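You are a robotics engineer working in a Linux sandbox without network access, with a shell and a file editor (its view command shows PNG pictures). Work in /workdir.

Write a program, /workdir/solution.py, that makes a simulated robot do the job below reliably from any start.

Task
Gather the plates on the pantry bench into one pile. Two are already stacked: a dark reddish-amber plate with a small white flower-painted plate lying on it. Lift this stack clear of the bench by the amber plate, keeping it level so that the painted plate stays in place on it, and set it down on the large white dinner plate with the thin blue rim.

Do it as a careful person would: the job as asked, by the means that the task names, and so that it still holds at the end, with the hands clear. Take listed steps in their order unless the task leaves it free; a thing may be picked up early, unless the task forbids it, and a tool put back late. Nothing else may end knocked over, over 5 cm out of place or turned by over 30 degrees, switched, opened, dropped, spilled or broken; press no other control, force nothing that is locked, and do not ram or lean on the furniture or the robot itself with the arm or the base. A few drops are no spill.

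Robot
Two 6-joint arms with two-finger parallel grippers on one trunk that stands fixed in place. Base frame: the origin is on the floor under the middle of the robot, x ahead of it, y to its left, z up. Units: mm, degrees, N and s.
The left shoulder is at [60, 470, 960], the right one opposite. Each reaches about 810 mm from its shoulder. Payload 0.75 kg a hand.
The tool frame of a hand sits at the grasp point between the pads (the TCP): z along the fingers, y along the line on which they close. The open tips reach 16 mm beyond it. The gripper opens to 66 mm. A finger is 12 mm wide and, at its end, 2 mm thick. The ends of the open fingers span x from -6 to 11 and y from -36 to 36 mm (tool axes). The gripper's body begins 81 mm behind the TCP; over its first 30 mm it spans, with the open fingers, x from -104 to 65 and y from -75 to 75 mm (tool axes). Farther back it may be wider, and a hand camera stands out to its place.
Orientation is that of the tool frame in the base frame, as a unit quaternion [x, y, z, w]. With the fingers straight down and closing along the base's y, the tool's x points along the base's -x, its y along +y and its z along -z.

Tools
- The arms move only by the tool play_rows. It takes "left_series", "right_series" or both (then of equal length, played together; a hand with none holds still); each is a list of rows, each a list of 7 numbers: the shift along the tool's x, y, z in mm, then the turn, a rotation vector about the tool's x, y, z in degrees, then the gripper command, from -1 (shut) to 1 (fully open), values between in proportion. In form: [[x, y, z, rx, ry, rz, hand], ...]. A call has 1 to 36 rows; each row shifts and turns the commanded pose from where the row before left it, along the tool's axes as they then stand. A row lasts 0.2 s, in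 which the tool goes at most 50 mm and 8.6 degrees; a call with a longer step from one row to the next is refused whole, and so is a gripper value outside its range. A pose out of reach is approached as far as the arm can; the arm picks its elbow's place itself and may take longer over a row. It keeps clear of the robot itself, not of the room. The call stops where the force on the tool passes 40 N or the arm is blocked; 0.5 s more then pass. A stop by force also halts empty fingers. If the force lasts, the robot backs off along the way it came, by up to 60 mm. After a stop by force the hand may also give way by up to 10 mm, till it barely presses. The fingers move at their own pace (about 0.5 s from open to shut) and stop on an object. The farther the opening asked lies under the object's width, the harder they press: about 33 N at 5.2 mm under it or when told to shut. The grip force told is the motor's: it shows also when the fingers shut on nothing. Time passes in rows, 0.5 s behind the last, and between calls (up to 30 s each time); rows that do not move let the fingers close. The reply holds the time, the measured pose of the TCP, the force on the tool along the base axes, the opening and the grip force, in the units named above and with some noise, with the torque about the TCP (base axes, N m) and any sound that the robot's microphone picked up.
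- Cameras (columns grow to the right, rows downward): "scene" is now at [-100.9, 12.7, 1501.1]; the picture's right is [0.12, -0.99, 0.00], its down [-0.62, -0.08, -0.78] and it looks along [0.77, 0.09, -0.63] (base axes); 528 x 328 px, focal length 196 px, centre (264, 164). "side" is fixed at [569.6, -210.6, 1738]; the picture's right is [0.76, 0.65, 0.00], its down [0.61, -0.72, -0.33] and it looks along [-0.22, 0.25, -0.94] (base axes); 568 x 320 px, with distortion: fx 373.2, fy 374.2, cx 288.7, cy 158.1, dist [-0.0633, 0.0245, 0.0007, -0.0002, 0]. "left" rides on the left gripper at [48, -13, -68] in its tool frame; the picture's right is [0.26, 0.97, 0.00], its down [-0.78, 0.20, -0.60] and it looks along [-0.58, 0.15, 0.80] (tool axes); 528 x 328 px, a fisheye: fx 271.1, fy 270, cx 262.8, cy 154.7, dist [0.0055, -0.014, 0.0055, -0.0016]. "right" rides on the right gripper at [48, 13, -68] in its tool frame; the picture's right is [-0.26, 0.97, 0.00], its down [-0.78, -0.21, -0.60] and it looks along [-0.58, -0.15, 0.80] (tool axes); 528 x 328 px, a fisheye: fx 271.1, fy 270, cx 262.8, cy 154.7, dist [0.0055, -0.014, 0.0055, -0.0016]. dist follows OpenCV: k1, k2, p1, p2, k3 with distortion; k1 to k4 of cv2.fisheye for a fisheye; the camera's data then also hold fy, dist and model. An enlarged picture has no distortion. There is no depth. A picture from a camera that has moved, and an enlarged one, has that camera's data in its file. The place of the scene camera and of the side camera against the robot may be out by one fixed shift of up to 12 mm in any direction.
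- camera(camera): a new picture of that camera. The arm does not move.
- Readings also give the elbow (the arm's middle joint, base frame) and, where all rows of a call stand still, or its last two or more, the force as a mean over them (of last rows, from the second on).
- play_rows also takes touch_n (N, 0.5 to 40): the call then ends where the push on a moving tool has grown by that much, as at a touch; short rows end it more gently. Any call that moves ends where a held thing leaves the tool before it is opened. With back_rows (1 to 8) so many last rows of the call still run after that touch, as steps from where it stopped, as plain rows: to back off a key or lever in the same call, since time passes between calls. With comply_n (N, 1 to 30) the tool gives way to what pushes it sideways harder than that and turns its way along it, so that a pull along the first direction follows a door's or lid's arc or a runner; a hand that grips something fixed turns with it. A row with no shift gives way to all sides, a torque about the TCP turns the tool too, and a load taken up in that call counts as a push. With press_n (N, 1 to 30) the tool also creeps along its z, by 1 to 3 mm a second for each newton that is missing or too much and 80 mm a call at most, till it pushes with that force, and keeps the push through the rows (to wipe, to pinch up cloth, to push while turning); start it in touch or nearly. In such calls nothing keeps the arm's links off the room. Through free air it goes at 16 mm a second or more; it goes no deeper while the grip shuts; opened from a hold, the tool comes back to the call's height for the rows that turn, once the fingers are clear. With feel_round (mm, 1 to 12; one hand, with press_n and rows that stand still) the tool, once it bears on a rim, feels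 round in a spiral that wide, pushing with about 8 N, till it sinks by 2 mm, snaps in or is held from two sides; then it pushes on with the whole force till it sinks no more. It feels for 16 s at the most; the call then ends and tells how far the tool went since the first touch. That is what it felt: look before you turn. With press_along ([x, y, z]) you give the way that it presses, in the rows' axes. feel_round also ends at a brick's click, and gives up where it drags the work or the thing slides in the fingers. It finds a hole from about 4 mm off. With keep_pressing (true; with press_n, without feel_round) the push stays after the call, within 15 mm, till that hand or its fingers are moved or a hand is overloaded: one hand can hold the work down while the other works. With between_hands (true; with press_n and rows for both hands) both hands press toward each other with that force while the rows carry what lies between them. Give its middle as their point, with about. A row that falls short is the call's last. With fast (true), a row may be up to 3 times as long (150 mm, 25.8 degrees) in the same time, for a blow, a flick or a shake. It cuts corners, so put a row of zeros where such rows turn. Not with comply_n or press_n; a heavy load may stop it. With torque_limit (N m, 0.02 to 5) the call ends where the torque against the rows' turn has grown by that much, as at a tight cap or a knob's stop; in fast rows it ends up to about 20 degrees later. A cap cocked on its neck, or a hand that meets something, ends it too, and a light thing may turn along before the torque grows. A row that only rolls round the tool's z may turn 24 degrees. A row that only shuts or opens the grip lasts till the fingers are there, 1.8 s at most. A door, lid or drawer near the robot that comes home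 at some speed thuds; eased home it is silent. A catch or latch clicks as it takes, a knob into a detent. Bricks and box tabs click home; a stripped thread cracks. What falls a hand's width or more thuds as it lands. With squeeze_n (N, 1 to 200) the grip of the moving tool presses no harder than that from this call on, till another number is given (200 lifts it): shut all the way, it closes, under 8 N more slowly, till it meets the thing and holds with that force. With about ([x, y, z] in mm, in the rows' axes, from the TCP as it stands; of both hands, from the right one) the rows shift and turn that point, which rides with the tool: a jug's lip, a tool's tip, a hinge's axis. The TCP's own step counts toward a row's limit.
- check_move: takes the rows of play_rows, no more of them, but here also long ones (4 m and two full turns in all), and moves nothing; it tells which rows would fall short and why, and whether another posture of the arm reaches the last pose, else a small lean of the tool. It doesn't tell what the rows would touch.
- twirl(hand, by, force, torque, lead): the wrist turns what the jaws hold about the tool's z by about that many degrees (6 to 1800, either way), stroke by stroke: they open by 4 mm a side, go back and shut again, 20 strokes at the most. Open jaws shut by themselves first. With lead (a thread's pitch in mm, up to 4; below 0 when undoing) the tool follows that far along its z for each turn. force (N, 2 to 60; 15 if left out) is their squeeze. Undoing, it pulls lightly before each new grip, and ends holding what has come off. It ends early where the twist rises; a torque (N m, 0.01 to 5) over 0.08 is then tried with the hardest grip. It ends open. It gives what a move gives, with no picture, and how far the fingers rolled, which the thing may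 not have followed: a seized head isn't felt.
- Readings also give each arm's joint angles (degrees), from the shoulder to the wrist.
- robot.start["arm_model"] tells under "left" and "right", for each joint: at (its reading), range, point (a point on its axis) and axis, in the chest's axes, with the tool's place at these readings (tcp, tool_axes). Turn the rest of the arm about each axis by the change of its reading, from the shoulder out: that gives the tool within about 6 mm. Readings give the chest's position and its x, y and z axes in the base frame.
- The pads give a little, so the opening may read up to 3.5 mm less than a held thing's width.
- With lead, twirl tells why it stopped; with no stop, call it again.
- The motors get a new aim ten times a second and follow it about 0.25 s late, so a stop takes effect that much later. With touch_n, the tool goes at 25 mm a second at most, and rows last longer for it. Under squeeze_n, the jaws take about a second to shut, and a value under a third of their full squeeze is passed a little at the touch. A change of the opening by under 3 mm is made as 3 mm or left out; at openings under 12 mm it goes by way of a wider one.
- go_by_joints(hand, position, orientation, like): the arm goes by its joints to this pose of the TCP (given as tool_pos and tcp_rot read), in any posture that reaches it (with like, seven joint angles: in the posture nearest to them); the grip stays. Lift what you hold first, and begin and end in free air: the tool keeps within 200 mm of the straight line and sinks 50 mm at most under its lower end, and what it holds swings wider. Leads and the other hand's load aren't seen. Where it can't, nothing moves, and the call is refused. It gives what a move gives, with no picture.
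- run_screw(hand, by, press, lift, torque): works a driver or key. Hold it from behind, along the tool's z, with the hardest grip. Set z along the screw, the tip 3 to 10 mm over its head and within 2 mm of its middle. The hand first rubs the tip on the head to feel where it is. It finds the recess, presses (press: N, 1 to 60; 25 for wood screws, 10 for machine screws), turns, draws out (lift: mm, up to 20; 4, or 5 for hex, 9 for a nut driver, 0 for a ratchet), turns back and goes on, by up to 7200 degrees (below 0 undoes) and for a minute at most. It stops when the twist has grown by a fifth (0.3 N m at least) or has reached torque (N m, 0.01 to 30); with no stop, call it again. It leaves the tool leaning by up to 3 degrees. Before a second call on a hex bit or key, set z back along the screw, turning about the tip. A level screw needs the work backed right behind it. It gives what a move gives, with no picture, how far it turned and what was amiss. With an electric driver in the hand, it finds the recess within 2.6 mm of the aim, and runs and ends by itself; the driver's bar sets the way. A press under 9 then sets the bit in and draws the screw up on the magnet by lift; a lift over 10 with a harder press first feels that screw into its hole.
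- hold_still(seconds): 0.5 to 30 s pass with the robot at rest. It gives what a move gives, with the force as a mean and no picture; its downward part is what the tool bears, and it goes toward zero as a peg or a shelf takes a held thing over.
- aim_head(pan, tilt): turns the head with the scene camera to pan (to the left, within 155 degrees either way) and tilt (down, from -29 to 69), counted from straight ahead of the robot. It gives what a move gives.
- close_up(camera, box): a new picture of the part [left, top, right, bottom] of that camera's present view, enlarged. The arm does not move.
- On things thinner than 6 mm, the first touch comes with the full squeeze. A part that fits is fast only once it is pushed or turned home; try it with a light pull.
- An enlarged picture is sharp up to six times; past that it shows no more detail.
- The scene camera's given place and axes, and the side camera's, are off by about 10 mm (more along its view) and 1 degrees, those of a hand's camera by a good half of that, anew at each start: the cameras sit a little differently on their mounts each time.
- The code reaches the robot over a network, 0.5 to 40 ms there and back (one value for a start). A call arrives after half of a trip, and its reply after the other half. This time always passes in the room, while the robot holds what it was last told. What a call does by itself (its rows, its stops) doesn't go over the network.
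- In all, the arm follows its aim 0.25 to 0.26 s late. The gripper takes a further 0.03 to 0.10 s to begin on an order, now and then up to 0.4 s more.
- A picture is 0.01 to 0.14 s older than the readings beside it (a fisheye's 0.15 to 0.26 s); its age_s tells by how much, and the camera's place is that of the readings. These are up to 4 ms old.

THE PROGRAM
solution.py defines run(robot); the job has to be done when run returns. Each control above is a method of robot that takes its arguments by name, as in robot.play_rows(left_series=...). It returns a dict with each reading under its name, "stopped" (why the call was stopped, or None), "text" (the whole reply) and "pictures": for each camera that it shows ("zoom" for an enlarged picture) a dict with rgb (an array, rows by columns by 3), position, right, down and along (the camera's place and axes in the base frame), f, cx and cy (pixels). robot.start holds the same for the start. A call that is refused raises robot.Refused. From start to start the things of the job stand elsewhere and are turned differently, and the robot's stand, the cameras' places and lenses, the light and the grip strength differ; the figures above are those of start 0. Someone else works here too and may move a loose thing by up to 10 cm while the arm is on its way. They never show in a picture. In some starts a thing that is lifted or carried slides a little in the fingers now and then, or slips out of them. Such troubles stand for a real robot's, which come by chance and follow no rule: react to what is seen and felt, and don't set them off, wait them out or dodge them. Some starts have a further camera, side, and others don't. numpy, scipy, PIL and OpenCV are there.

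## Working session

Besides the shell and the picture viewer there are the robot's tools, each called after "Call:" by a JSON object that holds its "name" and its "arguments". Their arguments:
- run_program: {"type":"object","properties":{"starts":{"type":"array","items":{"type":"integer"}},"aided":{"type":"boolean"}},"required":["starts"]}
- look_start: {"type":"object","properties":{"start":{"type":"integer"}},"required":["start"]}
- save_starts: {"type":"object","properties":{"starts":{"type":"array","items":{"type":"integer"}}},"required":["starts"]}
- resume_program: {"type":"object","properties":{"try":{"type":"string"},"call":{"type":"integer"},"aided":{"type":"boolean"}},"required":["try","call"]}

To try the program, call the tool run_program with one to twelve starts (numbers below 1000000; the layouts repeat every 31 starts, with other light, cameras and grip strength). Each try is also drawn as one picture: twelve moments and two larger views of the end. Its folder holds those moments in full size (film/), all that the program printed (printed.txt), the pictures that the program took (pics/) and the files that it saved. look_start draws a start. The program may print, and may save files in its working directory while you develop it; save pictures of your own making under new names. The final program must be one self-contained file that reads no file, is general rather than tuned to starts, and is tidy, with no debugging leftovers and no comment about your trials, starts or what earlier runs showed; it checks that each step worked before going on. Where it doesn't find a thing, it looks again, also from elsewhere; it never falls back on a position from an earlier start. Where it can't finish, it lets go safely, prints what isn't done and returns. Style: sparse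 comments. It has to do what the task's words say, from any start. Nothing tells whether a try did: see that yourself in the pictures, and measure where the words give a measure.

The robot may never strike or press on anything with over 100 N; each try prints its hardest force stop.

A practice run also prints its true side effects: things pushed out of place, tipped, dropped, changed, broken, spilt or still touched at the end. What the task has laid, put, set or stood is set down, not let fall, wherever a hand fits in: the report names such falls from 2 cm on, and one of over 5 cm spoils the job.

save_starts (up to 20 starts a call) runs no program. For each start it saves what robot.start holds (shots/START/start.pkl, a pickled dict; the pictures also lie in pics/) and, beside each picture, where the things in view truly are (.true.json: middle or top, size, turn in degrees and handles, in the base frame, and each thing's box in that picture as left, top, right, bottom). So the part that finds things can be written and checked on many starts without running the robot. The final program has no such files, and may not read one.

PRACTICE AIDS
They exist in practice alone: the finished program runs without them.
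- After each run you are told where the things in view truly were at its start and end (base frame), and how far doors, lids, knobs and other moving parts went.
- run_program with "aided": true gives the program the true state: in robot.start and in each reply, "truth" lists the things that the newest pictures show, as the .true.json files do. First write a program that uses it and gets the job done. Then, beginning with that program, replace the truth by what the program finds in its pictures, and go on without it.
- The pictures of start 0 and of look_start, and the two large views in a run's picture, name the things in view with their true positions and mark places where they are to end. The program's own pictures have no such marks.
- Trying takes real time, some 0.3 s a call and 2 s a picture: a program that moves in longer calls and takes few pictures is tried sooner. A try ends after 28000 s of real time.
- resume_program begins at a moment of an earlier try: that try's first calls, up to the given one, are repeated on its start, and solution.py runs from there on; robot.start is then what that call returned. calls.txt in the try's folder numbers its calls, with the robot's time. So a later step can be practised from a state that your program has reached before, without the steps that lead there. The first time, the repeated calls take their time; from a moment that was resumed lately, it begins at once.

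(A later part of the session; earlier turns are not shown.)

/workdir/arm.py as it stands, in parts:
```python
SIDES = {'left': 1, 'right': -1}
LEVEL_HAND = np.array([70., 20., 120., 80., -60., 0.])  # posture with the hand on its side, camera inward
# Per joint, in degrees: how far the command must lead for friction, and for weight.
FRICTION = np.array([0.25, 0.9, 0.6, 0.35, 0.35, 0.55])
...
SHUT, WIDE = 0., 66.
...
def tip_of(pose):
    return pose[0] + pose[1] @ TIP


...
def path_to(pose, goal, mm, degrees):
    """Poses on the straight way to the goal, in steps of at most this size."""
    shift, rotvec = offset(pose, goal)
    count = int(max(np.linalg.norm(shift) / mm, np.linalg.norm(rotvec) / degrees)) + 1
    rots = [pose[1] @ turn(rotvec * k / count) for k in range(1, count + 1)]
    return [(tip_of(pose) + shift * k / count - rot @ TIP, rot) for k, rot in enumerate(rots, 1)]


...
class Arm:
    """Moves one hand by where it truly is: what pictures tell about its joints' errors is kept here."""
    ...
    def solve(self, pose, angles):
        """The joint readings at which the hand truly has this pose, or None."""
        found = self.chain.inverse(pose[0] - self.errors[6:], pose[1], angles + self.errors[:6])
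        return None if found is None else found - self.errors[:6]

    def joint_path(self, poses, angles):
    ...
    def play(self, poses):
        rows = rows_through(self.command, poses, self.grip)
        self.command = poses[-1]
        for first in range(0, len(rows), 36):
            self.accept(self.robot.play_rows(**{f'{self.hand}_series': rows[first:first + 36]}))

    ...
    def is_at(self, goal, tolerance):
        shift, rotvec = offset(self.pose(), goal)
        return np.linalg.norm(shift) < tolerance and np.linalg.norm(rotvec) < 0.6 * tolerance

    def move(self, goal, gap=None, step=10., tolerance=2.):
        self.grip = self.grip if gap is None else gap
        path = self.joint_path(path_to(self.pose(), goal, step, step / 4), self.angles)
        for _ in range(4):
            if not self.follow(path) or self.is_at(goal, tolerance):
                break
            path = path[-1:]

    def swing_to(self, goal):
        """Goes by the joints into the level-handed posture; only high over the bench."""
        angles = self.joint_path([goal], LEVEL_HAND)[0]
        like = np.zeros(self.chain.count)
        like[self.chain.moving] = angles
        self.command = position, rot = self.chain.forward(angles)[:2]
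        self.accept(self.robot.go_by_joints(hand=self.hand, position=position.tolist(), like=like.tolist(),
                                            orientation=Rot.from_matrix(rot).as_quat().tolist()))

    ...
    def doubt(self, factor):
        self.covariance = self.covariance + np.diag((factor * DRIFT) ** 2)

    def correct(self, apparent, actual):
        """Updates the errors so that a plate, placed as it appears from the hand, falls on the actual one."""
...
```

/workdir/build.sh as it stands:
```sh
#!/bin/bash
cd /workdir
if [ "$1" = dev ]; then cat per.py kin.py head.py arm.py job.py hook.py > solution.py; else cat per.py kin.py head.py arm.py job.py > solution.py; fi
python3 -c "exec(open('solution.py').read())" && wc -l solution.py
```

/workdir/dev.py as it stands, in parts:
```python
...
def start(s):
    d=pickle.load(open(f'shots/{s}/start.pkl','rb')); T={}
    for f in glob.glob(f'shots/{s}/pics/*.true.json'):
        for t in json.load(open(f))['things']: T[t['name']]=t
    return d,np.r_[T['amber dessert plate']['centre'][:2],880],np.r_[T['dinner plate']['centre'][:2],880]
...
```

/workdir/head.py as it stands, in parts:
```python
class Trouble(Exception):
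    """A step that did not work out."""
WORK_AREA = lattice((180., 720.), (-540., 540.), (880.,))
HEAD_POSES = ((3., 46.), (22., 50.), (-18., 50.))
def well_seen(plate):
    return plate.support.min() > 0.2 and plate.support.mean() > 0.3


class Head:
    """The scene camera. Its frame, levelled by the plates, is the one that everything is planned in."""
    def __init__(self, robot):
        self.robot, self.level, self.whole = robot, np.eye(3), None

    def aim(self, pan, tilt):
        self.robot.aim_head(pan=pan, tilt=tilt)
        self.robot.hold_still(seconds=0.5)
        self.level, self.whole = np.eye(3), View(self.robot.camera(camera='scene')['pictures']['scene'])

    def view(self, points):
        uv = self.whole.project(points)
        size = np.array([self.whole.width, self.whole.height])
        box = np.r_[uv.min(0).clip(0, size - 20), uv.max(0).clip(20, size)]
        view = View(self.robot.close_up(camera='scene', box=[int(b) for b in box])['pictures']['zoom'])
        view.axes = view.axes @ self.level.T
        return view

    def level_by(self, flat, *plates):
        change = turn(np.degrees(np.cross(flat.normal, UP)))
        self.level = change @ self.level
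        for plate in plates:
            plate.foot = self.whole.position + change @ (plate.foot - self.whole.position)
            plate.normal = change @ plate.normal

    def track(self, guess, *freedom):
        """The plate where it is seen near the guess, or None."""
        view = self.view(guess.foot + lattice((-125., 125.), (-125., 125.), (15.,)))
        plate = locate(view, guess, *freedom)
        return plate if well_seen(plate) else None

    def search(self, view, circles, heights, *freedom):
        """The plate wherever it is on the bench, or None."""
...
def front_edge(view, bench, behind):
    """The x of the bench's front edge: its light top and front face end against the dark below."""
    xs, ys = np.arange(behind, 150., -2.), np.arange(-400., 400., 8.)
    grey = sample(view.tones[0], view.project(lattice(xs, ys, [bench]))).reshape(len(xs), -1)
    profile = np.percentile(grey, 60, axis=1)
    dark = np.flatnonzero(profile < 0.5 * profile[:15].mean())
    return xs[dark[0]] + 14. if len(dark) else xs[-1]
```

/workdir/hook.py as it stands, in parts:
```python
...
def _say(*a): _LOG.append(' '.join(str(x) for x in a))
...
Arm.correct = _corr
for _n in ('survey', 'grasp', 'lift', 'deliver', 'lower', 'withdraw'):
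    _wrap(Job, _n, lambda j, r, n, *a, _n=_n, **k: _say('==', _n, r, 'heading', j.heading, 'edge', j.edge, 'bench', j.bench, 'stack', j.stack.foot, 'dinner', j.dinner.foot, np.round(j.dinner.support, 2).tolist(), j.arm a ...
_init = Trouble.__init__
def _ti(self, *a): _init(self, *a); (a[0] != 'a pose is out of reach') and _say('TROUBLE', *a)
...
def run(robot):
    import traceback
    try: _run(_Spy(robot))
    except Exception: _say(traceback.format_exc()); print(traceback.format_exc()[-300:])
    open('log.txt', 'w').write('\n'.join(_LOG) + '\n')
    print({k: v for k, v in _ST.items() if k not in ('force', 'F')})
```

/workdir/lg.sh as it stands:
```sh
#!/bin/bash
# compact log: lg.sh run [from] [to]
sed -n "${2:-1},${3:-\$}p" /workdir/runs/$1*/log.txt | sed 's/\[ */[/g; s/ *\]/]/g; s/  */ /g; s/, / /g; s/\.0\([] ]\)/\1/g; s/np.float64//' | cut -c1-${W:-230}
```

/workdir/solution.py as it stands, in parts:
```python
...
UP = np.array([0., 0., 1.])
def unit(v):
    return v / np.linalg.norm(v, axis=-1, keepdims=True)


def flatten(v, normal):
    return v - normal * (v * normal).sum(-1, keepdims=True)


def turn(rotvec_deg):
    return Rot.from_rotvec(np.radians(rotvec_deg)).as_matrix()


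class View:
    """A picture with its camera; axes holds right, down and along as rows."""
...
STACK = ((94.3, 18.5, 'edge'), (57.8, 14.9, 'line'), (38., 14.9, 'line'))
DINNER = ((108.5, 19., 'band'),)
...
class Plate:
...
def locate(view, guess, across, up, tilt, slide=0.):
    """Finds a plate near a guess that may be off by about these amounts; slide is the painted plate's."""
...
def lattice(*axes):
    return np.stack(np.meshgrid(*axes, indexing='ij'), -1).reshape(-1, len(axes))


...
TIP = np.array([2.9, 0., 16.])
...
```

View /workdir/v/t.png

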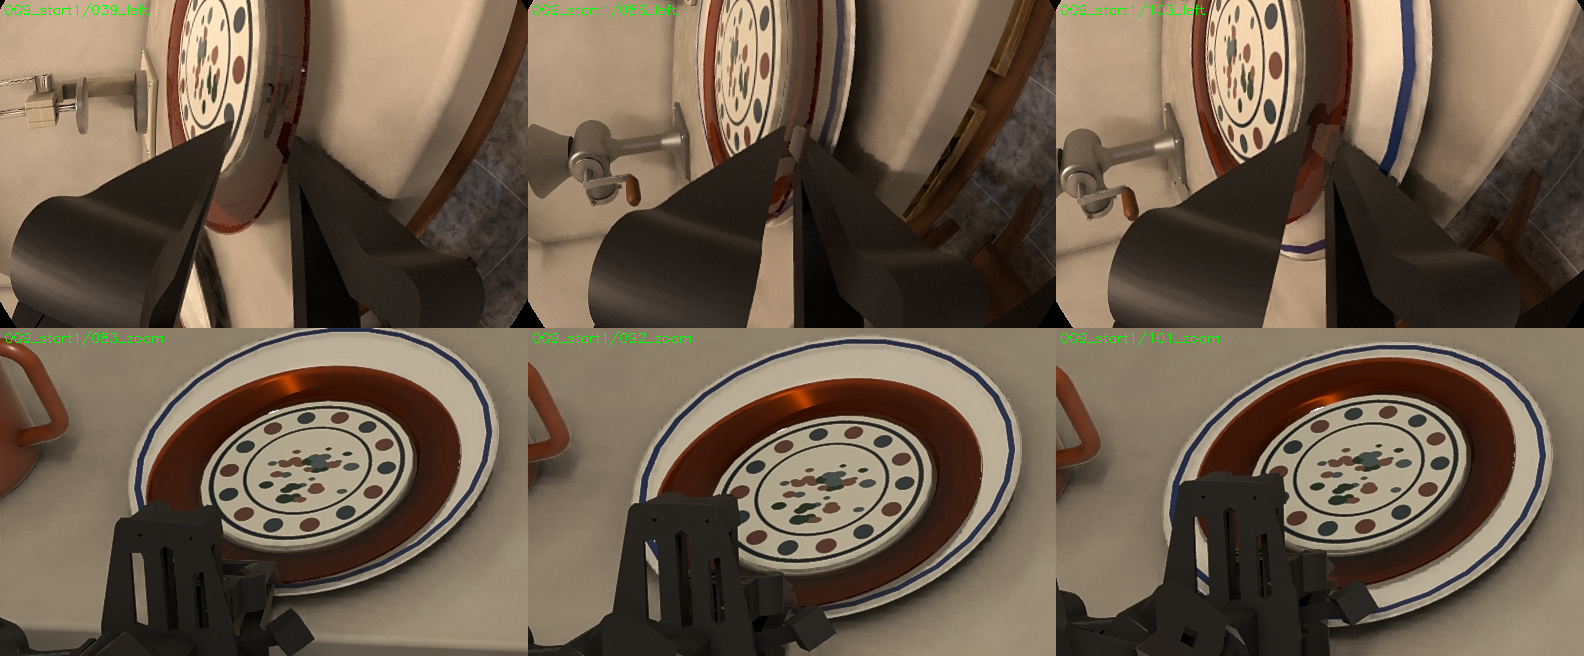

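```bash
cd /workdir; python3 - <<'E'
s=open('head.py').read()
s=s.replace('''    return plate.support.min() > 0.2 and plate.support.mean() > 0.3''','''    return plate.support.min() > 0.12 and plate.support.mean() > 0.33''')
s=s.replace('''        self.robot, self.level, self.whole = robot, np.eye(3), None

    def aim(self, pan, tilt):
        self.robot.aim_head(pan=pan, tilt=tilt)
        self.robot.hold_still(seconds=0.5)
        self.level, self.whole = np.eye(3), View(self.robot.camera(camera='scene')['pictures']['scene'])
''','''        self.robot = robot
        self.pose = self.level = self.whole = None

    def aim(self, pose):
        if pose != self.pose:
            self.robot.aim_head(pan=pose[0], tilt=pose[1])
            self.robot.hold_still(seconds=0.5)
            self.pose, self.level = pose, None
            self.whole = View(self.robot.camera(camera='scene')['pictures']['scene'])
''')
s=s.replace('''        view.axes = view.axes @ self.level.T
        return view
''','''        if self.level is not None:
            view.axes = view.axes @ self.level.T
        return view
''')
s=s.replace('''        change = turn(np.degrees(np.cross(flat.normal, UP)))
        self.level = change @ self.level
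        for plate in plates:
            plate.foot = self.whole.position + change @ (plate.foot - self.whole.position)
            plate.normal = change @ plate.normal
''','''        self.level = turn(np.degrees(np.cross(flat.normal, UP)))
        for plate in plates:
            plate.foot = self.whole.position + self.level @ (plate.foot - self.whole.position)
            plate.normal = self.level @ plate.normal
''')
open('head.py','w').write(s)

s=open('arm.py').read()
s=s.replace('''    def swing_to(self, goal):
        """Goes by the joints into the level-handed posture; only high over the bench."""
        angles = self.joint_path([goal], LEVEL_HAND)[0]
''','''    def swing_to(self, goal, posture):
        """Goes by the joints into another posture; only high over the bench."""
        angles = self.joint_path([goal], posture)[0]
''')
s=s.replace('''LEVEL_HAND = np.array([70., 20., 120., 80., -60., 0.])  # posture with the hand on its side, camera inward
''','''# Joint postures: the hand on its side with its camera inward, and the hand pointing down.
LEVEL_HAND = np.array([70., 20., 120., 80., -60., 0.])
HANGING_HAND = np.array([10., -20., 90., 0., 110., 10.])
''')
open('arm.py','w').write(s)
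E
cat > job.py <<'E'


# The hand's pitch at which the pinched stack hangs level, against the gap that its weight pries open.
HANG = ((3.7, 5.8, 8.), (11., 6.5, 2.))
LEVEL_PITCH, RELEASE_PITCH = 7., 38.
RIM_HEIGHT, FOOT_RADIUS = 13.5, 57.
CARRY_HEIGHT, SAFE_HEIGHT = 37., 200.
DINNER_TOP = ((0., 77., 84., 115., 118.), (7.6, 7.6, 15., 22., 22.))
WELL_HEIGHT = DINNER_TOP[1][0]
ATTEMPTS = 5


def direction(heading):
    return np.array([np.cos(np.radians(heading)), np.sin(np.radians(heading)), 0.])


def flat_distance(a, b):
    return np.linalg.norm((a - b)[..., :2], axis=-1)


def hand_pose(plate, side, heading, pitch, radius, height):
    """The pose with upright jaws that point at a plate's middle, the tips at this radius and height."""
    ahead = unit(flatten(direction(heading), plate.normal))
    cos, sin = np.cos(np.radians(pitch)), np.sin(np.radians(pitch))
    z, y = cos * ahead - sin * plate.normal, -side * (sin * ahead + cos * plate.normal)
    rot = np.column_stack([np.cross(y, z), y, z])
    return plate.foot - radius * ahead + height * plate.normal - rot @ TIP, rot


def parking_pose(side):
    return np.array([270., 430. * side, 1170.]), np.diag([-1., 1., -1.])


def hand_underside(side, gap):
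    """Points on the lower finger and the gripper's body, in the tool frame."""
    back = np.arange(0., 66., 3.)
    finger = [np.column_stack([TIP[0] + sign * (4 + 0.2 * back), gap / 2 + 2 + 0.424 * back, TIP[2] - back])
              for sign in (-1, 1)]
    body = lattice((-35., 35.), (75.,), np.arange(-111., -70., 4.)), lattice((-104.,), (25.,), (-130., -60.))
    return np.vstack([*finger, *body]) * [1, side, 1]


class Job:
    def __init__(self, robot):
        self.head, self.arms = Head(robot), [Arm(robot, hand) for hand in SIDES]
        self.stack = self.dinner = self.bench = self.edge = None
        self.arm = self.heading = self.radius = None
        self.lifted_from = None

    # Looking

    def survey(self):
        """Finds both plates, turning the head if need be."""
        for pose in sorted(HEAD_POSES, key=lambda pose: pose != self.head.pose):
            self.head.aim(pose)
            view = self.head.view(WORK_AREA)
            stack = self.head.search(view, STACK, (850., 900.), 12., 18., 5., 3.)
            dinner = stack and self.head.search(view, DINNER, stack.foot[2] - np.array([0., 10.]), 8., 8., 1.)
            if dinner:
                break
        else:
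            raise Trouble('the plates were not found')
        if self.head.level is None:
            flat = stack if flat_distance(stack.foot, dinner.foot) > 190 else dinner
            self.head.level_by(flat, stack, dinner)
            self.bench = flat.foot[2]
            self.edge = front_edge(self.head.view(WORK_AREA), self.bench, min(stack.foot[0], dinner.foot[0]))
        self.stack, self.dinner = stack, Plate(DINNER, [*dinner.foot[:2], self.bench])
        self.see_dinner()

    def see_stack(self, guess, across=10., up=4., tilt=3.):
        stack = (self.head.track(guess, across, up, tilt, 1.)
                 or self.head.search(self.head.view(WORK_AREA), STACK, (self.bench + 10,), 12., 18., 6., 3.))
        if not stack:
            raise Trouble('the stack is out of sight')
        self.stack = stack
        if np.linalg.norm(stack.foot - guess.foot) > 40:
            raise Trouble('the stack is not where it was expected')

    def see_dinner(self):
        """Finds the dinner plate again and tells how far it has moved."""
        dinner = (self.head.track(self.dinner, 6., 0., 0.)
                  or self.head.search(self.head.view(WORK_AREA), DINNER, (self.bench,), 8., 0., 0.))
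        if not dinner:
            raise Trouble('the dinner plate is out of sight')
        moved, self.dinner = flat_distance(dinner.foot, self.dinner.foot), dinner
        return moved

    def sight(self, across=3., tilt=1.5):
        """Measures the stack with both cameras and corrects the hand's pose by it; False if the hand can't see it."""
        self.see_stack(self.stack)
        view = self.arm.view()
        for wider in (1., 2.):
            apparent = locate(view, self.stack, wider * across, wider * across, wider * tilt)
            if well_seen(apparent):
                self.arm.correct(apparent, self.stack)
                return True
        return False

    def sight_resting(self):
        """As sight, for a pinched stack that rests on its far side; it may have slid in the fingers."""
        self.check_hold()
        if self.sight(4., 3.):
            self.radius = np.linalg.norm(flatten(self.stack.foot - tip_of(self.arm.pose()), self.stack.normal))

    def sight_hanging(self):
        """Corrects the hand's pose by where the stack that hangs in it is seen."""
        self.check_hold()
        pose = self.arm.pose()
        _, down, ahead = (pose[1] @ turn([self.arm.side * self.hang(), 0., 0.])).T
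        normal = -self.arm.side * down
        expected = Plate(STACK, tip_of(pose) + self.radius * ahead - RIM_HEIGHT * normal, normal,
                         self.stack.inner_shift)
        self.see_stack(expected, 8., 8., 4.)
        self.arm.doubt(2.)
        self.arm.correct(expected, self.stack)

    def hang(self):
        return np.interp(self.arm.gap, *HANG)

    def holds(self):
        return self.arm.grip == SHUT and 1.8 < self.arm.gap < 14

    def check_hold(self):
        if not self.holds():
            raise Trouble('the amber plate is not between the fingers')

    def is_piled(self):
        return (flat_distance(self.stack.foot, self.dinner.foot) < 20
                and self.stack.normal[2] > np.cos(np.radians(4)) and self.stack.foot[2] < self.bench + WELL_HEIGHT + 6)

    # Planning

    def ground(self, points):
        """The height of whatever lies under these points."""
        radius = flat_distance(points, self.dinner.foot)
        around = np.where(points[..., 0] > self.edge - 6, 0., -48.)
        return self.bench + np.where(radius < DINNER_TOP[0][-1], np.interp(radius, *DINNER_TOP), around)

    def room(self, pose, gap=3.5):
        points = pose[0] + hand_underside(self.arm.side, gap) @ pose[1].T
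        return (points[:, 2] - self.ground(points)).min()

    def cleared(self, pose, margin, gap=3.5):
        return pose[0] + max(0., margin - self.room(pose, gap)) * UP, pose[1]

    def stance(self, plate, pitch, radius, height, swerve=0.):
        """A pose at a plate; swerve turns the hand about its tips so that its camera sees more of the plate."""
        pose = hand_pose(plate, self.arm.side, self.heading, pitch, radius, height)
        rot = turn(-self.arm.side * swerve * UP) @ pose[1]
        return tip_of(pose) - rot @ TIP, rot

    def pinch(self, plate, pitch, lift=0., margin=3.):
        """The lowest clear pose that holds the rim of a plate lying so, with that side raised by at least lift."""
        height = np.interp(pitch, (22., 38.), (RIM_HEIGHT, RIM_HEIGHT - 1.5))
        near_foot = plate.foot - FOOT_RADIUS * unit(flatten(direction(self.heading), plate.normal))
        lift = max(lift, (self.ground(near_foot) - near_foot[2]) * (self.radius + FOOT_RADIUS) / (2 * FOOT_RADIUS))
        return self.cleared(self.stance(plate, pitch, self.radius, height + lift), margin)

    def carrying(self, place):
        return self.pinch(Plate(STACK, [*place[:2], self.bench + CARRY_HEIGHT]), self.hang(), margin=5.)

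    def overhangs(self, plate):
        """Whether the gripper's body hangs beyond the bench's edge when it holds a plate level there."""
        return self.room(self.stance(plate, LEVEL_PITCH, self.radius, RIM_HEIGHT + 28)) > 0

    def landing(self):
        """Where the stack's far side first meets the dinner plate: short of its middle, to give the hand room."""
        for short in np.arange(24., 64., 3.):
            plate = Plate(STACK, self.dinner.foot + WELL_HEIGHT * UP - short * direction(self.heading))
            if self.overhangs(plate):
                break
        return plate

    def best_heading(self, arm, plate):
        """The merit and value of the heading that leaves the joints room and comes squarely over the edge."""
        choices = []
        for heading in arm.side * np.arange(-45., 21., 5.):
            poses = [hand_pose(plate, arm.side, heading, *stance) for stance in
                     ((35., 170., 100.), (38., 76., 14.), (LEVEL_PITCH, 76., 55.), (LEVEL_PITCH, 126., 55.))]
            try:
                path = arm.joint_path(poses, LEVEL_HAND)
            except Trouble:
                continue
            low, high = arm.chain.limits.T
            spare = min((path - low).min(), (high - path).min(), -path[:, 4].max() - 10, 22.)
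            choices.append((spare - 0.3 * abs(heading), heading))
        return max(choices, default=(-np.inf, 0.))

    def choose_arm(self):
        left, right = (min(self.best_heading(arm, p)[0] for p in (self.stack, self.dinner)) for arm in self.arms)
        if max(left, right) == -np.inf:
            raise Trouble('neither arm reaches both plates')
        self.arm = self.arms[0] if left > min(right, 4.) else self.arms[1]

    # Moving

    def clear_view(self):
        for arm in self.arms:
            arm.play(path_to(arm.command, parking_pose(arm.side), 25., 5.))

    def hover(self):
        """Brings the hand in front of the stack and learns there where it truly is."""
        self.heading = self.best_heading(self.arm, self.stack)[1]
        self.arm.swing_to(self.stance(self.stack, 35., 170., SAFE_HEIGHT, 10.), LEVEL_HAND)
        self.arm.doubt(6.)
        for radius, height, swerve in ((170., 110., 10.), (150., 125., 20.), (190., 90., 0.)):
            self.arm.move(self.stance(self.stack, 35., radius, height, swerve), WIDE, step=20., tolerance=6.)
            if self.sight(20., 4.):
                return
        raise Trouble('the hand camera does not find the stack')

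    def reach(self, pitch, radius, height, tolerance):
        """Goes to a stance at the stack and looks, till the hand is seen to be there."""
        def goal():
            return self.cleared(self.stance(self.stack, pitch, radius, height), 1., 22.)

        for allowed in (tolerance, tolerance, tolerance, 2 * tolerance):
            self.arm.move(goal(), 22., step=3 * tolerance, tolerance=tolerance / 2)
            if self.sight(tolerance) and self.arm.is_at(goal(), allowed):
                return
        raise Trouble('the fingers do not get to the rim')

    def grasp(self):
        """Slips the lower finger under the rim and pinches it; returns the hand's pitch."""
        self.reach(35., 135., 55., 7.)
        self.see_dinner()
        pitch = next((p for p in range(27, 40, 2) if self.room(self.stance(self.stack, p, 76., 12.), 8.) > 4), 40)
        self.radius = np.interp(pitch, (27., 40.), (74., 78.))
        self.reach(pitch, 116., 30., 5.)
        self.reach(pitch, 112., 16., 3.)
        self.arm.move(self.cleared(self.stance(self.stack, pitch, 96., 15.5), 1., 22.), step=6., tolerance=1.5)
        self.reach(pitch, self.radius + 2, 15., 3.)
        self.arm.move(self.pinch(self.stack, pitch, margin=1.), SHUT)
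        self.check_hold()
        return pitch

    def lift(self, pitch):
        """Draws the stack toward the edge if the hand needs that room, then levels the hand while raising it."""
        rest, back = self.stack, -direction(self.heading)
        while (not self.overhangs(rest) and rest.foot[0] > self.edge + 110
               and flat_distance(rest.foot + 5 * back, self.dinner.foot) > 220):
            rest = Plate(STACK, rest.foot + 5 * back, rest.normal, rest.inner_shift)
        if rest is not self.stack:
            self.arm.move(self.pinch(rest, pitch), step=6.)
            self.stack = rest
            self.sight_resting()
        for pitch in (*np.arange(pitch - 6, 21., -6.), 19., 15., 11.):
            self.arm.move(self.pinch(self.stack, pitch, 2.), step=6., tolerance=2.5)
            self.check_hold()
        self.lifted_from = self.stack
        self.arm.move(self.pinch(self.stack, self.hang() - 2, 22.), step=6., tolerance=2.5)
        self.arm.doubt(4.)
        self.sight_hanging()
        for _ in range(3):
            self.carry(self.lifted_from.foot)
            if self.stack.foot[2] > self.bench + CARRY_HEIGHT - 7:
                return
        raise Trouble('the stack did not come clear of the bench')

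    def carry(self, place):
        for goal in path_to(self.carrying(self.stack.foot), self.carrying(place), 90., 12.):
            self.arm.move(goal, tolerance=3.)
            self.sight_hanging()

    def tip_down(self, rest):
        """Lets the far side of the stack down on its rest, and then most of the near side by tipping the hand."""
        for pitch in (12., 16., 22., 30.):
            self.arm.move(self.pinch(rest, pitch, 6.), step=6., tolerance=2.5)
            self.check_hold()
        self.lifted_from = None
        self.stack = Plate(STACK, rest.foot + 4 * UP, rest.normal, self.stack.inner_shift)
        self.arm.doubt(4.)

    def deliver(self):
        for _ in range(4):
            self.see_dinner()
            self.heading = self.best_heading(self.arm, self.dinner)[1]
            self.carry(self.landing().foot)
            if self.see_dinner() < 6:
                break
        else:
            raise Trouble('the dinner plate does not stay in place')
        self.arm.move(self.pinch(self.landing(), self.hang(), 18.), step=6.)
        self.sight_hanging()
        self.tip_down(self.landing())
        self.sight_resting()

    def centre(self):
        """Lowers the near side and eases the stack into the middle of the dinner plate."""
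        for _ in range(3):
            for place in np.linspace(self.stack.foot, self.dinner.foot, 4):
                rest = Plate(STACK, [*place[:2], self.bench + WELL_HEIGHT], UP, self.stack.inner_shift)
                self.arm.move(self.pinch(rest, RELEASE_PITCH, margin=2.5), step=5., tolerance=2.5)
            self.stack = rest
            self.sight_resting()
            if self.see_dinner() > 40:
                raise Trouble('the dinner plate has been moved')
            if flat_distance(self.stack.foot, self.dinner.foot) < 6:
                return

    def put_back(self):
        rest = self.lifted_from
        self.heading = self.best_heading(self.arm, rest)[1]
        self.arm.move(self.carrying(rest.foot), tolerance=3.)
        self.tip_down(rest)

    def withdraw(self):
        """Opens a little, draws the fingers out from under the rim and lifts the hand away."""
        arm = self.arm
        position, rot = arm.pose()
        back = -unit(flatten(rot[:, 2], UP))
        if arm.grip == SHUT:
            position = position - arm.side * rot[:, 1] * (16. - arm.gap) / 2
            arm.move((position, rot), 16., tolerance=3.)
        if position[2] < self.bench + 60:
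            for distance in (15., 45.):
                arm.move((position + distance * (back + 0.36 * UP), rot), step=5., tolerance=3.)
            position = position + 50 * back
        arm.move((np.r_[position[:2], self.bench + SAFE_HEIGHT], rot), step=20., tolerance=8.)

    def retire(self):
        """Sets down what the hand still carries, lets go and parks the arm."""
        if self.arm is None:
            return
        if self.lifted_from and self.holds():
            attempt(self.put_back)
        self.lifted_from = None
        if attempt(self.withdraw) or attempt(self.withdraw):
            self.arm.swing_to(parking_pose(self.arm.side), HANGING_HAND)
            self.arm = None

    def transfer(self):
        self.choose_arm()
        self.hover()
        self.lift(self.grasp())
        self.deliver()
        self.centre()


def attempt(step):
    try:
        step()
        return True
    except Trouble as trouble:
        print(f'{step.__name__}: {trouble}')
        return False


def run(robot):
    job = Job(robot)
    attempt(job.clear_view)
    for attempts_left in range(ATTEMPTS, -1, -1):
        found = attempt(job.survey)
        if found and job.is_piled():
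            shift = np.linalg.norm(job.stack.inner_shift)
            print('The stack lies on the dinner plate.' if shift < 12 else
                  f'The stack lies on the dinner plate, but the painted plate has slid by {shift:.0f} mm.')
            return
        if found and attempts_left:
            attempt(job.transfer)
            attempt(job.retire)
    print('Not done: the stack is not seen to lie on the dinner plate.')
E
python3 - <<'E'
s=open('/workdir/hook.py').read()
s=s.replace("('survey', 'grasp', 'lift', 'deliver', 'lower', 'withdraw')","('survey', 'grasp', 'lift', 'deliver', 'centre', 'withdraw')")
s=s.replace("_init = Trouble.__init__","""_ws = well_seen
def well_seen(p):
    ok = _ws(p)
    if not ok: _say('   unseen', p.foot, np.round(p.support, 2).tolist())
    return ok
_init = Trouble.__init__""")
s=s.replace("print(traceback.format_exc()[-300:])","print(traceback.format_exc()[-150:])")
open('/workdir/hook.py','w').write(s)
E
./build.sh dev; cat > /tmp/t.py <<'E'
exec(open('dev.py').read()); exec(open('solution.py').read())
class R: pass
r=R(); r.start=start(1)[0]
j=Job(r)
for arm in j.arms: print(arm.solve(parking_pose(arm.side),HANGING_HAND))
E
python3 /tmp/t.py
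```

```text
937 solution.py
[ 10.8 -23.5  91.8   0.  111.7  10.8]
[ 10.7 -23.5  91.9   0.  111.7  10.7]
```

Call:
{"name": "run_program", "arguments": {"starts": [0,13,27], "aided": true}}

```text
start 0: the program ran to its end; ended at 171 s after 136 calls; force stops 0; side effects: none; picture: runs/010_start0/film.png
truly, at the start (base frame, mm): amber dessert plate middle [450.0, -114.0, 891.0], turned 90.0 degrees; dinner plate middle [542.0, 164.0, 892.0], turned 133.0 degrees; painted plate middle [450.0, -114.0, 891.0], turned 90.0 degrees; clay wine jug middle [450.0, 482.0, 945.0], turned -90.0 degrees; beaker of coffee beans middle [470.0, -424.0, 923.0], turned -90.0 degrees; coffee mill crank middle [643.0, -300.0, 1022.0], turned to 0.0 degrees (shut 0.0, open 360.0)
truly, at the end (base frame, mm): amber dessert plate middle [521.0, 160.0, 896.0], turned 101.0 degrees; dinner plate middle [523.0, 168.0, 892.0], turned 135.0 degrees; lid middle [450.0, -600.0, 1004.0], turned -90.0 degrees; clay wine jug middle [450.0, 482.0, 945.0], turned -90.0 degrees; beaker of coffee beans middle [470.0, -424.0, 923.0], turned -90.0 degrees; screw jar of lentils middle [450.0, -600.0, 944.0], turned -90.0 degrees; lid middle [450.0, -750.0, 1004.0], turned -90.0 degrees; wine cask tap middle [110.0, 725.0, 912.0], turned to 0.0 degrees (shut 0.0, open 90.0); coffee mill crank middle [643.0, -300.0, 1022.0], turned to 0.0 degrees (shut 0.0, open 360.0); screw jar of chickpeas middle [450.0, -750.0, 944.0], turned -90.0 degrees; meat mincer crank middle [643.0, 550.0, 1022.0], turned to 0.0 degrees (shut 0.0, open 360.0); steel oil can middle [450.0, 734.0, 943.0], turned -90.0 degrees
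truly, parts that move: coffee mill crank turns from 0 (shut) to 360 (open) degrees: 0 at the start, 0 to 0 on the way, 0 at the end; meat mincer crank turns from 0 (shut) to 360 (open) degrees: 0 at the start, 0 to 0 on the way, 0 at the end; wine cask tap turns from 0 (shut) to 90 (open) degrees: 0 at the start, 0 to 0 on the way, 0 at the end; burger press ram slides from 0 (shut) to 85 (open) mm: 0 at the start, 0 to 0 on the way, 0 at the end; burger press lever turns from 0 (shut) to 100 (open) degrees: 0 at the start, 0 to 0 on the way, 0 at the end
The stack lies on the dinner plate.
{'tilt': 7, 'calls': 136, 'top': 919.0, 't': 169.0, 'seen_tilt': 4.4}

start 13: the program ran to its end; ended at 263 s after 219 calls; force stops 0; side effects: none; picture: runs/010_start13/film.png
truly, at the start (base frame, mm): amber dessert plate middle [527.0, -90.0, 891.0], turned 90.0 degrees; dinner plate middle [440.0, 183.0, 892.0], turned 122.0 degrees; lid middle [400.0, -650.0, 1004.0], turned -90.0 degrees; lid middle [400.0, -800.0, 1004.0], turned -90.0 degrees; screw jar of lentils middle [400.0, -650.0, 944.0], turned -90.0 degrees; screw jar of chickpeas middle [400.0, -800.0, 944.0], turned -90.0 degrees; lid middle [400.0, -950.0, 1004.0], turned -90.0 degrees; screw jar of rice middle [400.0, -950.0, 944.0], turned -90.0 degrees; clay wine jug middle [400.0, 432.0, 945.0], turned -90.0 degrees; scale needle middle [664.0, -800.0, 985.0], turned to 0.0 degrees (shut -20.0, open 320.0); beaker of coffee beans middle [547.0, -400.0, 923.0], turned -90.0 degrees; painted plate middle [527.0, -90.0, 891.0], turned 90.0 degrees; scale pan middle [730.0, -800.0, 1132.0], slid to 0.0 (shut -1.0, open 21.0); coffee mill crank middle [593.0, -350.0, 1022.0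], turned to 0.0 degrees (shut 0.0, open 360.0); burger press ram middle [730.0, 150.0, 1045.0], slid to 0.0 (shut 0.0, open 85.0); meat mincer crank middle [593.0, 500.0, 1022.0], turned to 0.0 degrees (shut 0.0, open 360.0)
truly, at the end (base frame, mm): amber dessert plate middle [527.0, -90.0, 891.0], turned 90.0 degrees; dinner plate middle [440.0, 183.0, 892.0], turned 122.0 degrees; clay wine jug middle [400.0, 432.0, 945.0], turned -90.0 degrees; lid middle [400.0, -650.0, 1004.0], turned -90.0 degrees; screw jar of lentils middle [400.0, -650.0, 944.0], turned -90.0 degrees; meat mincer crank middle [593.0, 500.0, 1022.0], turned to 0.0 degrees (shut 0.0, open 360.0); coffee mill crank middle [593.0, -350.0, 1022.0], turned to 0.0 degrees (shut 0.0, open 360.0); steel oil can middle [400.0, 684.0, 943.0], turned -90.0 degrees; beaker of coffee beans middle [547.0, -400.0, 923.0], turned -90.0 degrees; wine cask tap middle [60.0, 675.0, 912.0], turned to 0.0 degrees (shut 0.0, open 90.0); lid middle [400.0, -800.0, 1004.0], turned -90.0 degrees
truly, parts that move: scale needle turns from -20 (shut) to 320 (open) degrees: 0 at the start, 0 to 0 on the way, 0 at the end; scale pan slides from -1 (shut) to 21 (open) mm: 0 at the start, 0 to 0 on the way, 0 at the end; coffee mill crank turns from 0 (shut) to 360 (open) degrees: 0 at the start, 0 to 0 on the way, 0 at the end; burger press ram slides from 0 (shut) to 85 (open) mm: 0 at the start, 0 to 0 on the way, 0 at the end; meat mincer crank turns from 0 (shut) to 360 (open) degrees: 0 at the start, 0 to 0 on the way, 0 at the end; wine cask tap turns from 0 (shut) to 90 (open) degrees: 0 at the start, 0 to 0 on the way, 0 at the end; burger press lever turns from 0 (shut) to 100 (open) degrees: 0 at the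 start, 0 to 0 on the way, 0 at the end
transfer: the fingers do not get to the rim
transfer: the fingers do not get to the rim
transfer: the fingers do not get to the rim
transfer: the fingers do not get to the rim
transfer: the fingers do not get to the rim
Not done: the stack is not seen to lie on the dinner plate.
{'tilt': 0, 'calls': 219, 'top': 880.0, 't': 260.5, 'seen_tilt': 0.1}

start 27: the program ran to its end; ended at 120 s after 91 calls; force stops 0; side effects: none; picture: runs/010_start27/film.png
truly, at the start (base frame, mm): amber dessert plate middle [400.0, 55.0, 891.0], turned 90.0 degrees; dinner plate middle [473.0, 321.0, 892.0], turned 85.0 degrees; painted plate middle [400.0, 55.0, 891.0], turned 90.0 degrees; clay wine jug middle [400.0, 531.0, 945.0], turned -90.0 degrees; beaker of coffee beans middle [420.0, -255.0, 923.0], turned -90.0 degrees; meat mincer crank middle [593.0, 600.0, 1022.0], turned to 0.0 degrees (shut 0.0, open 360.0); burger press ram middle [730.0, 250.0, 1045.0], slid to 0.0 (shut 0.0, open 85.0); coffee mill crank middle [593.0, -250.0, 1022.0], turned to 0.0 degrees (shut 0.0, open 360.0); burger press lever middle [760.0, 201.0, 1230.0], turned to 0.0 degrees (shut 0.0, open 100.0)
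truly, at the end (base frame, mm): amber dessert plate middle [457.0, 316.0, 896.0], turned 99.0 degrees; dinner plate middle [457.0, 318.0, 892.0], turned 82.0 degrees; lid middle [400.0, -550.0, 1004.0], turned -90.0 degrees; clay wine jug middle [400.0, 531.0, 945.0], turned -90.0 degrees; screw jar of lentils middle [400.0, -550.0, 944.0], turned -90.0 degrees; lid middle [400.0, -700.0, 1004.0], turned -90.0 degrees; painted plate middle [458.0, 316.0, 896.0], turned 99.0 degrees; beaker of coffee beans middle [420.0, -255.0, 923.0], turned -90.0 degrees; screw jar of chickpeas middle [400.0, -700.0, 944.0], turned -90.0 degrees; meat mincer crank middle [593.0, 600.0, 1022.0], turned to 0.0 degrees (shut 0.0, open 360.0); coffee mill crank middle [593.0, -250.0, 1022.0], turned to 0.0 degrees (shut 0.0, open 360.0)
truly, parts that move: meat mincer crank turns from 0 (shut) to 360 (open) degrees: 0 at the start, 0 to 0 on the way, 0 at the end; burger press ram slides from 0 (shut) to 85 (open) mm: 0 at the start, 0 to 0 on the way, 0 at the end; coffee mill crank turns from 0 (shut) to 360 (open) degrees: 0 at the start, 0 to 0 on the way, 0 at the end; burger press lever turns from 0 (shut) to 100 (open) degrees: 0 at the start, 0 to 0 on the way, 0 at the end
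The stack lies on the dinner plate.
{'tilt': 9, 'calls': 91, 'top': 920.0, 't': 117.5, 'seen_tilt': 3.9}
```

```bash
cd /workdir; W=200 ./lg.sh 010_start13 1 16; echo; W=190 ./lg.sh 010_start27 27 | sed 's/ err \[[^]]*\]//'
```

```text
== survey None heading None edge 265.7764283177059 bench 877.0532795643213 stack [519.6 -102.2 877.1] dinner [434.6 171.4 877.1] [0.95] None
 12 move x1 goal [359.9 -44. 987.1] p35 miss [0.4 -0.2 2.8] [0.1 -0.1 -0.4] gap 66 F [0.2 -1 -1.2] droop [0. -1.1 -0.7 -0.2 -0.1 -0.] T[527 -90 891] 0 880.0
 15 LOOK r178.6 h103.5 p35.6 fix [-9. 1. -2.7] [-0.6 0. 1.2] sup [0.64 0.52 0.91] [0.8 0.75 0.76] stack [518.8 -102.3 877.9] [0.1 -0.] [-0. 0.1] err [0.5 -0. 0.4 0.3 -0.3 -0.9 -3.8 0.9 1.2] T[527 -90 
 16 move x1 goal [392. -56.1 933.] p35 miss [-1.6 -1.9 -0.7] [0.1 0.3 0.3] gap 21.8 F [-2.6 6.2 -1.5] droop [0.1 -1. -0.7 -0.4 -0. -0.] T[527 -90 891] 0 880.0
 19 LOOK r133.4 h55.2 p34.8 fix [1.5 1.3 -0.8] [0.1 0.3 0.4] sup [0.39 0.39 0.54] [0.83 0.82 0.83] stack [518.7 -102.2 878.] [0.1 -0.] [-0. 0.1] err [0.3 0. 0.6 -0. 0.3 -1.1 -3.9 2.4 1.4] T[527 -90 89
 21 move x1 goal [409.7 -62.5 908.1] p37 miss [-0.5 1.6 -1.2] [-0.3 -0.2 0.1] gap 21.8 F [1 1.6 -0.1] droop [0.1 -1.1 -0.5 -0.2 -0.1 -0.1] T[527 -90 891] 0 880.0
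 24 LOOK r116.3 h31.5 p36.8 fix [-2. -2.3 0.2] [-0. -0.5 -0.4] sup [0.35 0.19 0.58] [0.86 0.8 0.8] stack [518.6 -102.2 878.] [0.1 0.] [-0. 0.1] err [0.6 0.1 0.3 0.2 -0.5 -0.8 -4.1 0.2 1.] T[527 -90 89
 25 move x1 goal [413.4 -63.9 894.1] p37 miss [-0. -0.3 1.3] [0.1 0.1 0.1] gap 21.8 F [2.2 -1.2 0.1] droop [0.1 -1.1 -0.5 -0.3 -0. -0.2] T[527 -90 891] 0 880.0
 unseen [519.8 -101.7 876.7] [0.22 0.17 0.52]
 unseen [519.8 -101.7 876.7] [0.22 0.17 0.52]
 31 move x3 goal [413.4 -63.9 894.1] p37 miss [0.4 0. 0.4] [0. 0.2 0.] gap 21.8 F [-3 11.2 0.3] droop [0.1 -1.1 -0.5 -0.3 -0. -0.1] T[527 -90 891] 0 880.0
 unseen [520.5 -101.7 876.9] [0.22 0.18 0.52]
 unseen [520.5 -101.7 876.9] [0.22 0.18 0.52]
 35 move x1 goal [413.4 -63.9 894.1] p37 miss [0.2 0.9 -0.2] [-0.2 -0. 0.] gap 21.8 F [1.8 -4 1.2] droop [0.1 -1.1 -0.5 -0.3 -0. -0.1] T[527 -90 891] 0 880.0
 unseen [520.1 -101.6 877.3] [0.23 0.16 0.53]
 unseen [520.1 -101.6 877.3] [0.23 0.16 0.53]

 53 move x2 goal [353. 313.2 933.1] p11 miss [0.3 -0.3 0.3] [-0.1 -0.1 -0.1] gap 3.8 F [0.1 -2.8 -6.6] droop [-0. -1.2 -0.3 -0.3 -0.6 -0.4] T[428 317 928] 1 914.0
 54 LOOK r74 h13.5 p10.8 fix [-0.2 0.6 -1.] [-0.1 -0.1 0.1] sup [] [0.57 1 1] stack [426.3 320.6 918.3] [-0. -0.2] [-2.7 -1.7] T[428 317 928] 1 9
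 56 move x1 goal [352.9 313.3 921.7] p11 miss [0.4 -0.5 0.3] [-0.2 0. -0.4] gap 3.8 F [-2.7 1.7 -9.1] droop [-0. -1.4 -0.3 -0.3 -0.4 -0.3] T[428 316 918] 2 903.0
 57 LOOK r74 h13.5 p10.8 fix [-0.2 -0.1 0.3] [0. 0.1 -0.] sup [] [0.57 1 1] stack [426.2 320.1 908.4] [-0.2 -0.4] [-2.7 -1.7] T[428 316 918] 2 9
 58 move x1 goal [352.9 313.3 916.1] p12 miss [-0.3 0. -0.1] [0.1 -0. -0.1] gap 3.8 F [1.3 1.9 -8.7] droop [0.1 -1.3 -0.3 -0.3 -0.5 -0.2] T[429 316 911] 1 898.0
 59 move x1 goal [352.9 313.3 916.1] p16 miss [-0.9 -1. -1.2] [-0.1 0.3 0.2] gap 3.8 F [2.1 0.2 -5.1] droop [0.2 -1.2 -0.3 -0.4 -0.5 -0.1] T[429 316 908] 4 890.0
 61 move x2 goal [352.9 313.3 916.1] p22 miss [-0.7 -0.2 -2.3] [-0.5 0.1 0.5] gap 3.6 F [2.8 -0.2 -0.4] droop [0.2 -1.2 -0.3 -0.1 0.1 -0.6] T[428 316 905] 6 883.0
 65 move x4 goal [352.9 313.3 915.3] p30 miss [-1.6 1. -2.8] [-0.5 -0.2 0.5] gap 4.6 F [1.6 -0.7 7] droop [0.2 -0.2 -0.2 0.1 0.3 -0.7] T[428 314 904] 8 879.0
 unseen [422.1 316.5 898.2] [0.27 0.01 0.41]
 unseen [422.1 316.5 898.2] [0.27 0.01 0.41]
== deliver None heading 5 edge 267.26953147840845 bench 882.5819554243939 stack [424.6 318. 894.6] dinner [468.5 323.4 882.6] [0.73] ('left' (0.96875) [0.16 0.72 0.36 0.4 0.54 0.56])
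 71 move x3 goal [350.9 311.5 915.2] p38 miss [-0.3 1.5 -0.6] [-0. -0.3 -0.1] gap 6.8 F [-0.5 1.8 9.3] droop [0.3 -0.1 -0. 0.6 0.5 -1.3] T[426 314 905] 7 880.0
 73 move x2 goal [365.5 313.4 911.3] p38 miss [-0.1 3.3 -1.6] [-0.1 -0.7 -0.4] gap 7 F [-6.2 0 10.3] droop [0.1 0.1 -0.1 1. 0.2 -1.5] T[440 313 902] 7 880.0
 75 move x2 goal [380.1 315.2 904.7] p38 miss [0.3 2.4 0.] [0. -0.3 -0.9] gap 7.8 F [-0.9 -1.2 6] droop [-0.2 -0.1 0.1 1.1 0.1 -1.5] T[456 316 899] 3 881.0
 76 move x1 goal [394.8 317. 902.2] p38 miss [0.3 -0.7 1.7] [0.4 0. -0.7] gap 8.4 F [-0.9 3 1.2] droop [-0.1 -0.2 0.1 0.9 -0.1 -1.] T[471 320 897] 2 883.0
 79 LOOK r77.4 h12.6 p37.5 fix [-4.3 -3.7 2.7] [-0.2 1.1 1.9] sup [0.32 0.31 0.79] [0.62 0.73 0.99] stack [466.4 322.9 888.4] [1.5 -0.3] [0.2 -0.6] err [0.8 -0.2 0. -1.2 -0.6 -0. -5.6 2.2 1.
== centre None heading 5 edge 267.26953147840845 bench 882.5819554243939 stack [466.4 322.9 888.4] dinner [467. 323.2 882.6] [0.72] ('left' (0.96875) [0.26 0.72 0.37 0.44 0.22 0.88])
 81 move x1 goal [392.3 314.3 905.9] p39 miss [0.1 0.2 -0.1] [0.1 -0.2 -0.2] gap 15.4 F [-1.6 -2.9 4.8] droop [-0. -0.1 0.1 0.9 -0.2 -0.8] T[471 320 897] 2 883.0
 84 move x3 goal [377.3 313.3 911.3] p39 miss [1.2 -1.8 1.6] [0.3 0.4 -0.1] gap 16.6 F [0 1.8 0.6] droop [-0.1 -0.7 -0.2 0.1 -0.1 -0.5] T[458 316 898] 2 883.0
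 85 move x1 goal [347.4 311.3 922.1] p39 miss [0.6 0.4 0.6] [0.1 -0. -0.2] gap 16.4 F [1.7 -4.5 0.3] droop [-0.2 -0.7 -0.2 -0. -0.1 -0.4] T[457 316 896] 0 885.0
 86 move x1 goal [342.4 311. 1072.5] p39 miss [1.7 -1.5 2.] [0.2 -0.3 -0.] gap 16.4 F [-2.8 4.3 -3.4] droop [-0.1 -0.4 -0.6 -0.2 -0.3 -0.3] T[457 316 896] 0 885.0
== withdraw None heading 5 edge 267.26953147840845 bench 882.5819554243939 stack [466.4 322.9 888.4] dinner [467. 323.2 882.6] [0.72] ('left' (0.96875) [0.22 0.82 0.54 0.41 0.25 0.53])
== survey None heading 5 edge 267.26953147840845 bench 882.5819554243939 stack [452.9 318.6 887.1] dinner [452.4 320.1 882.6] [0.88] None
```

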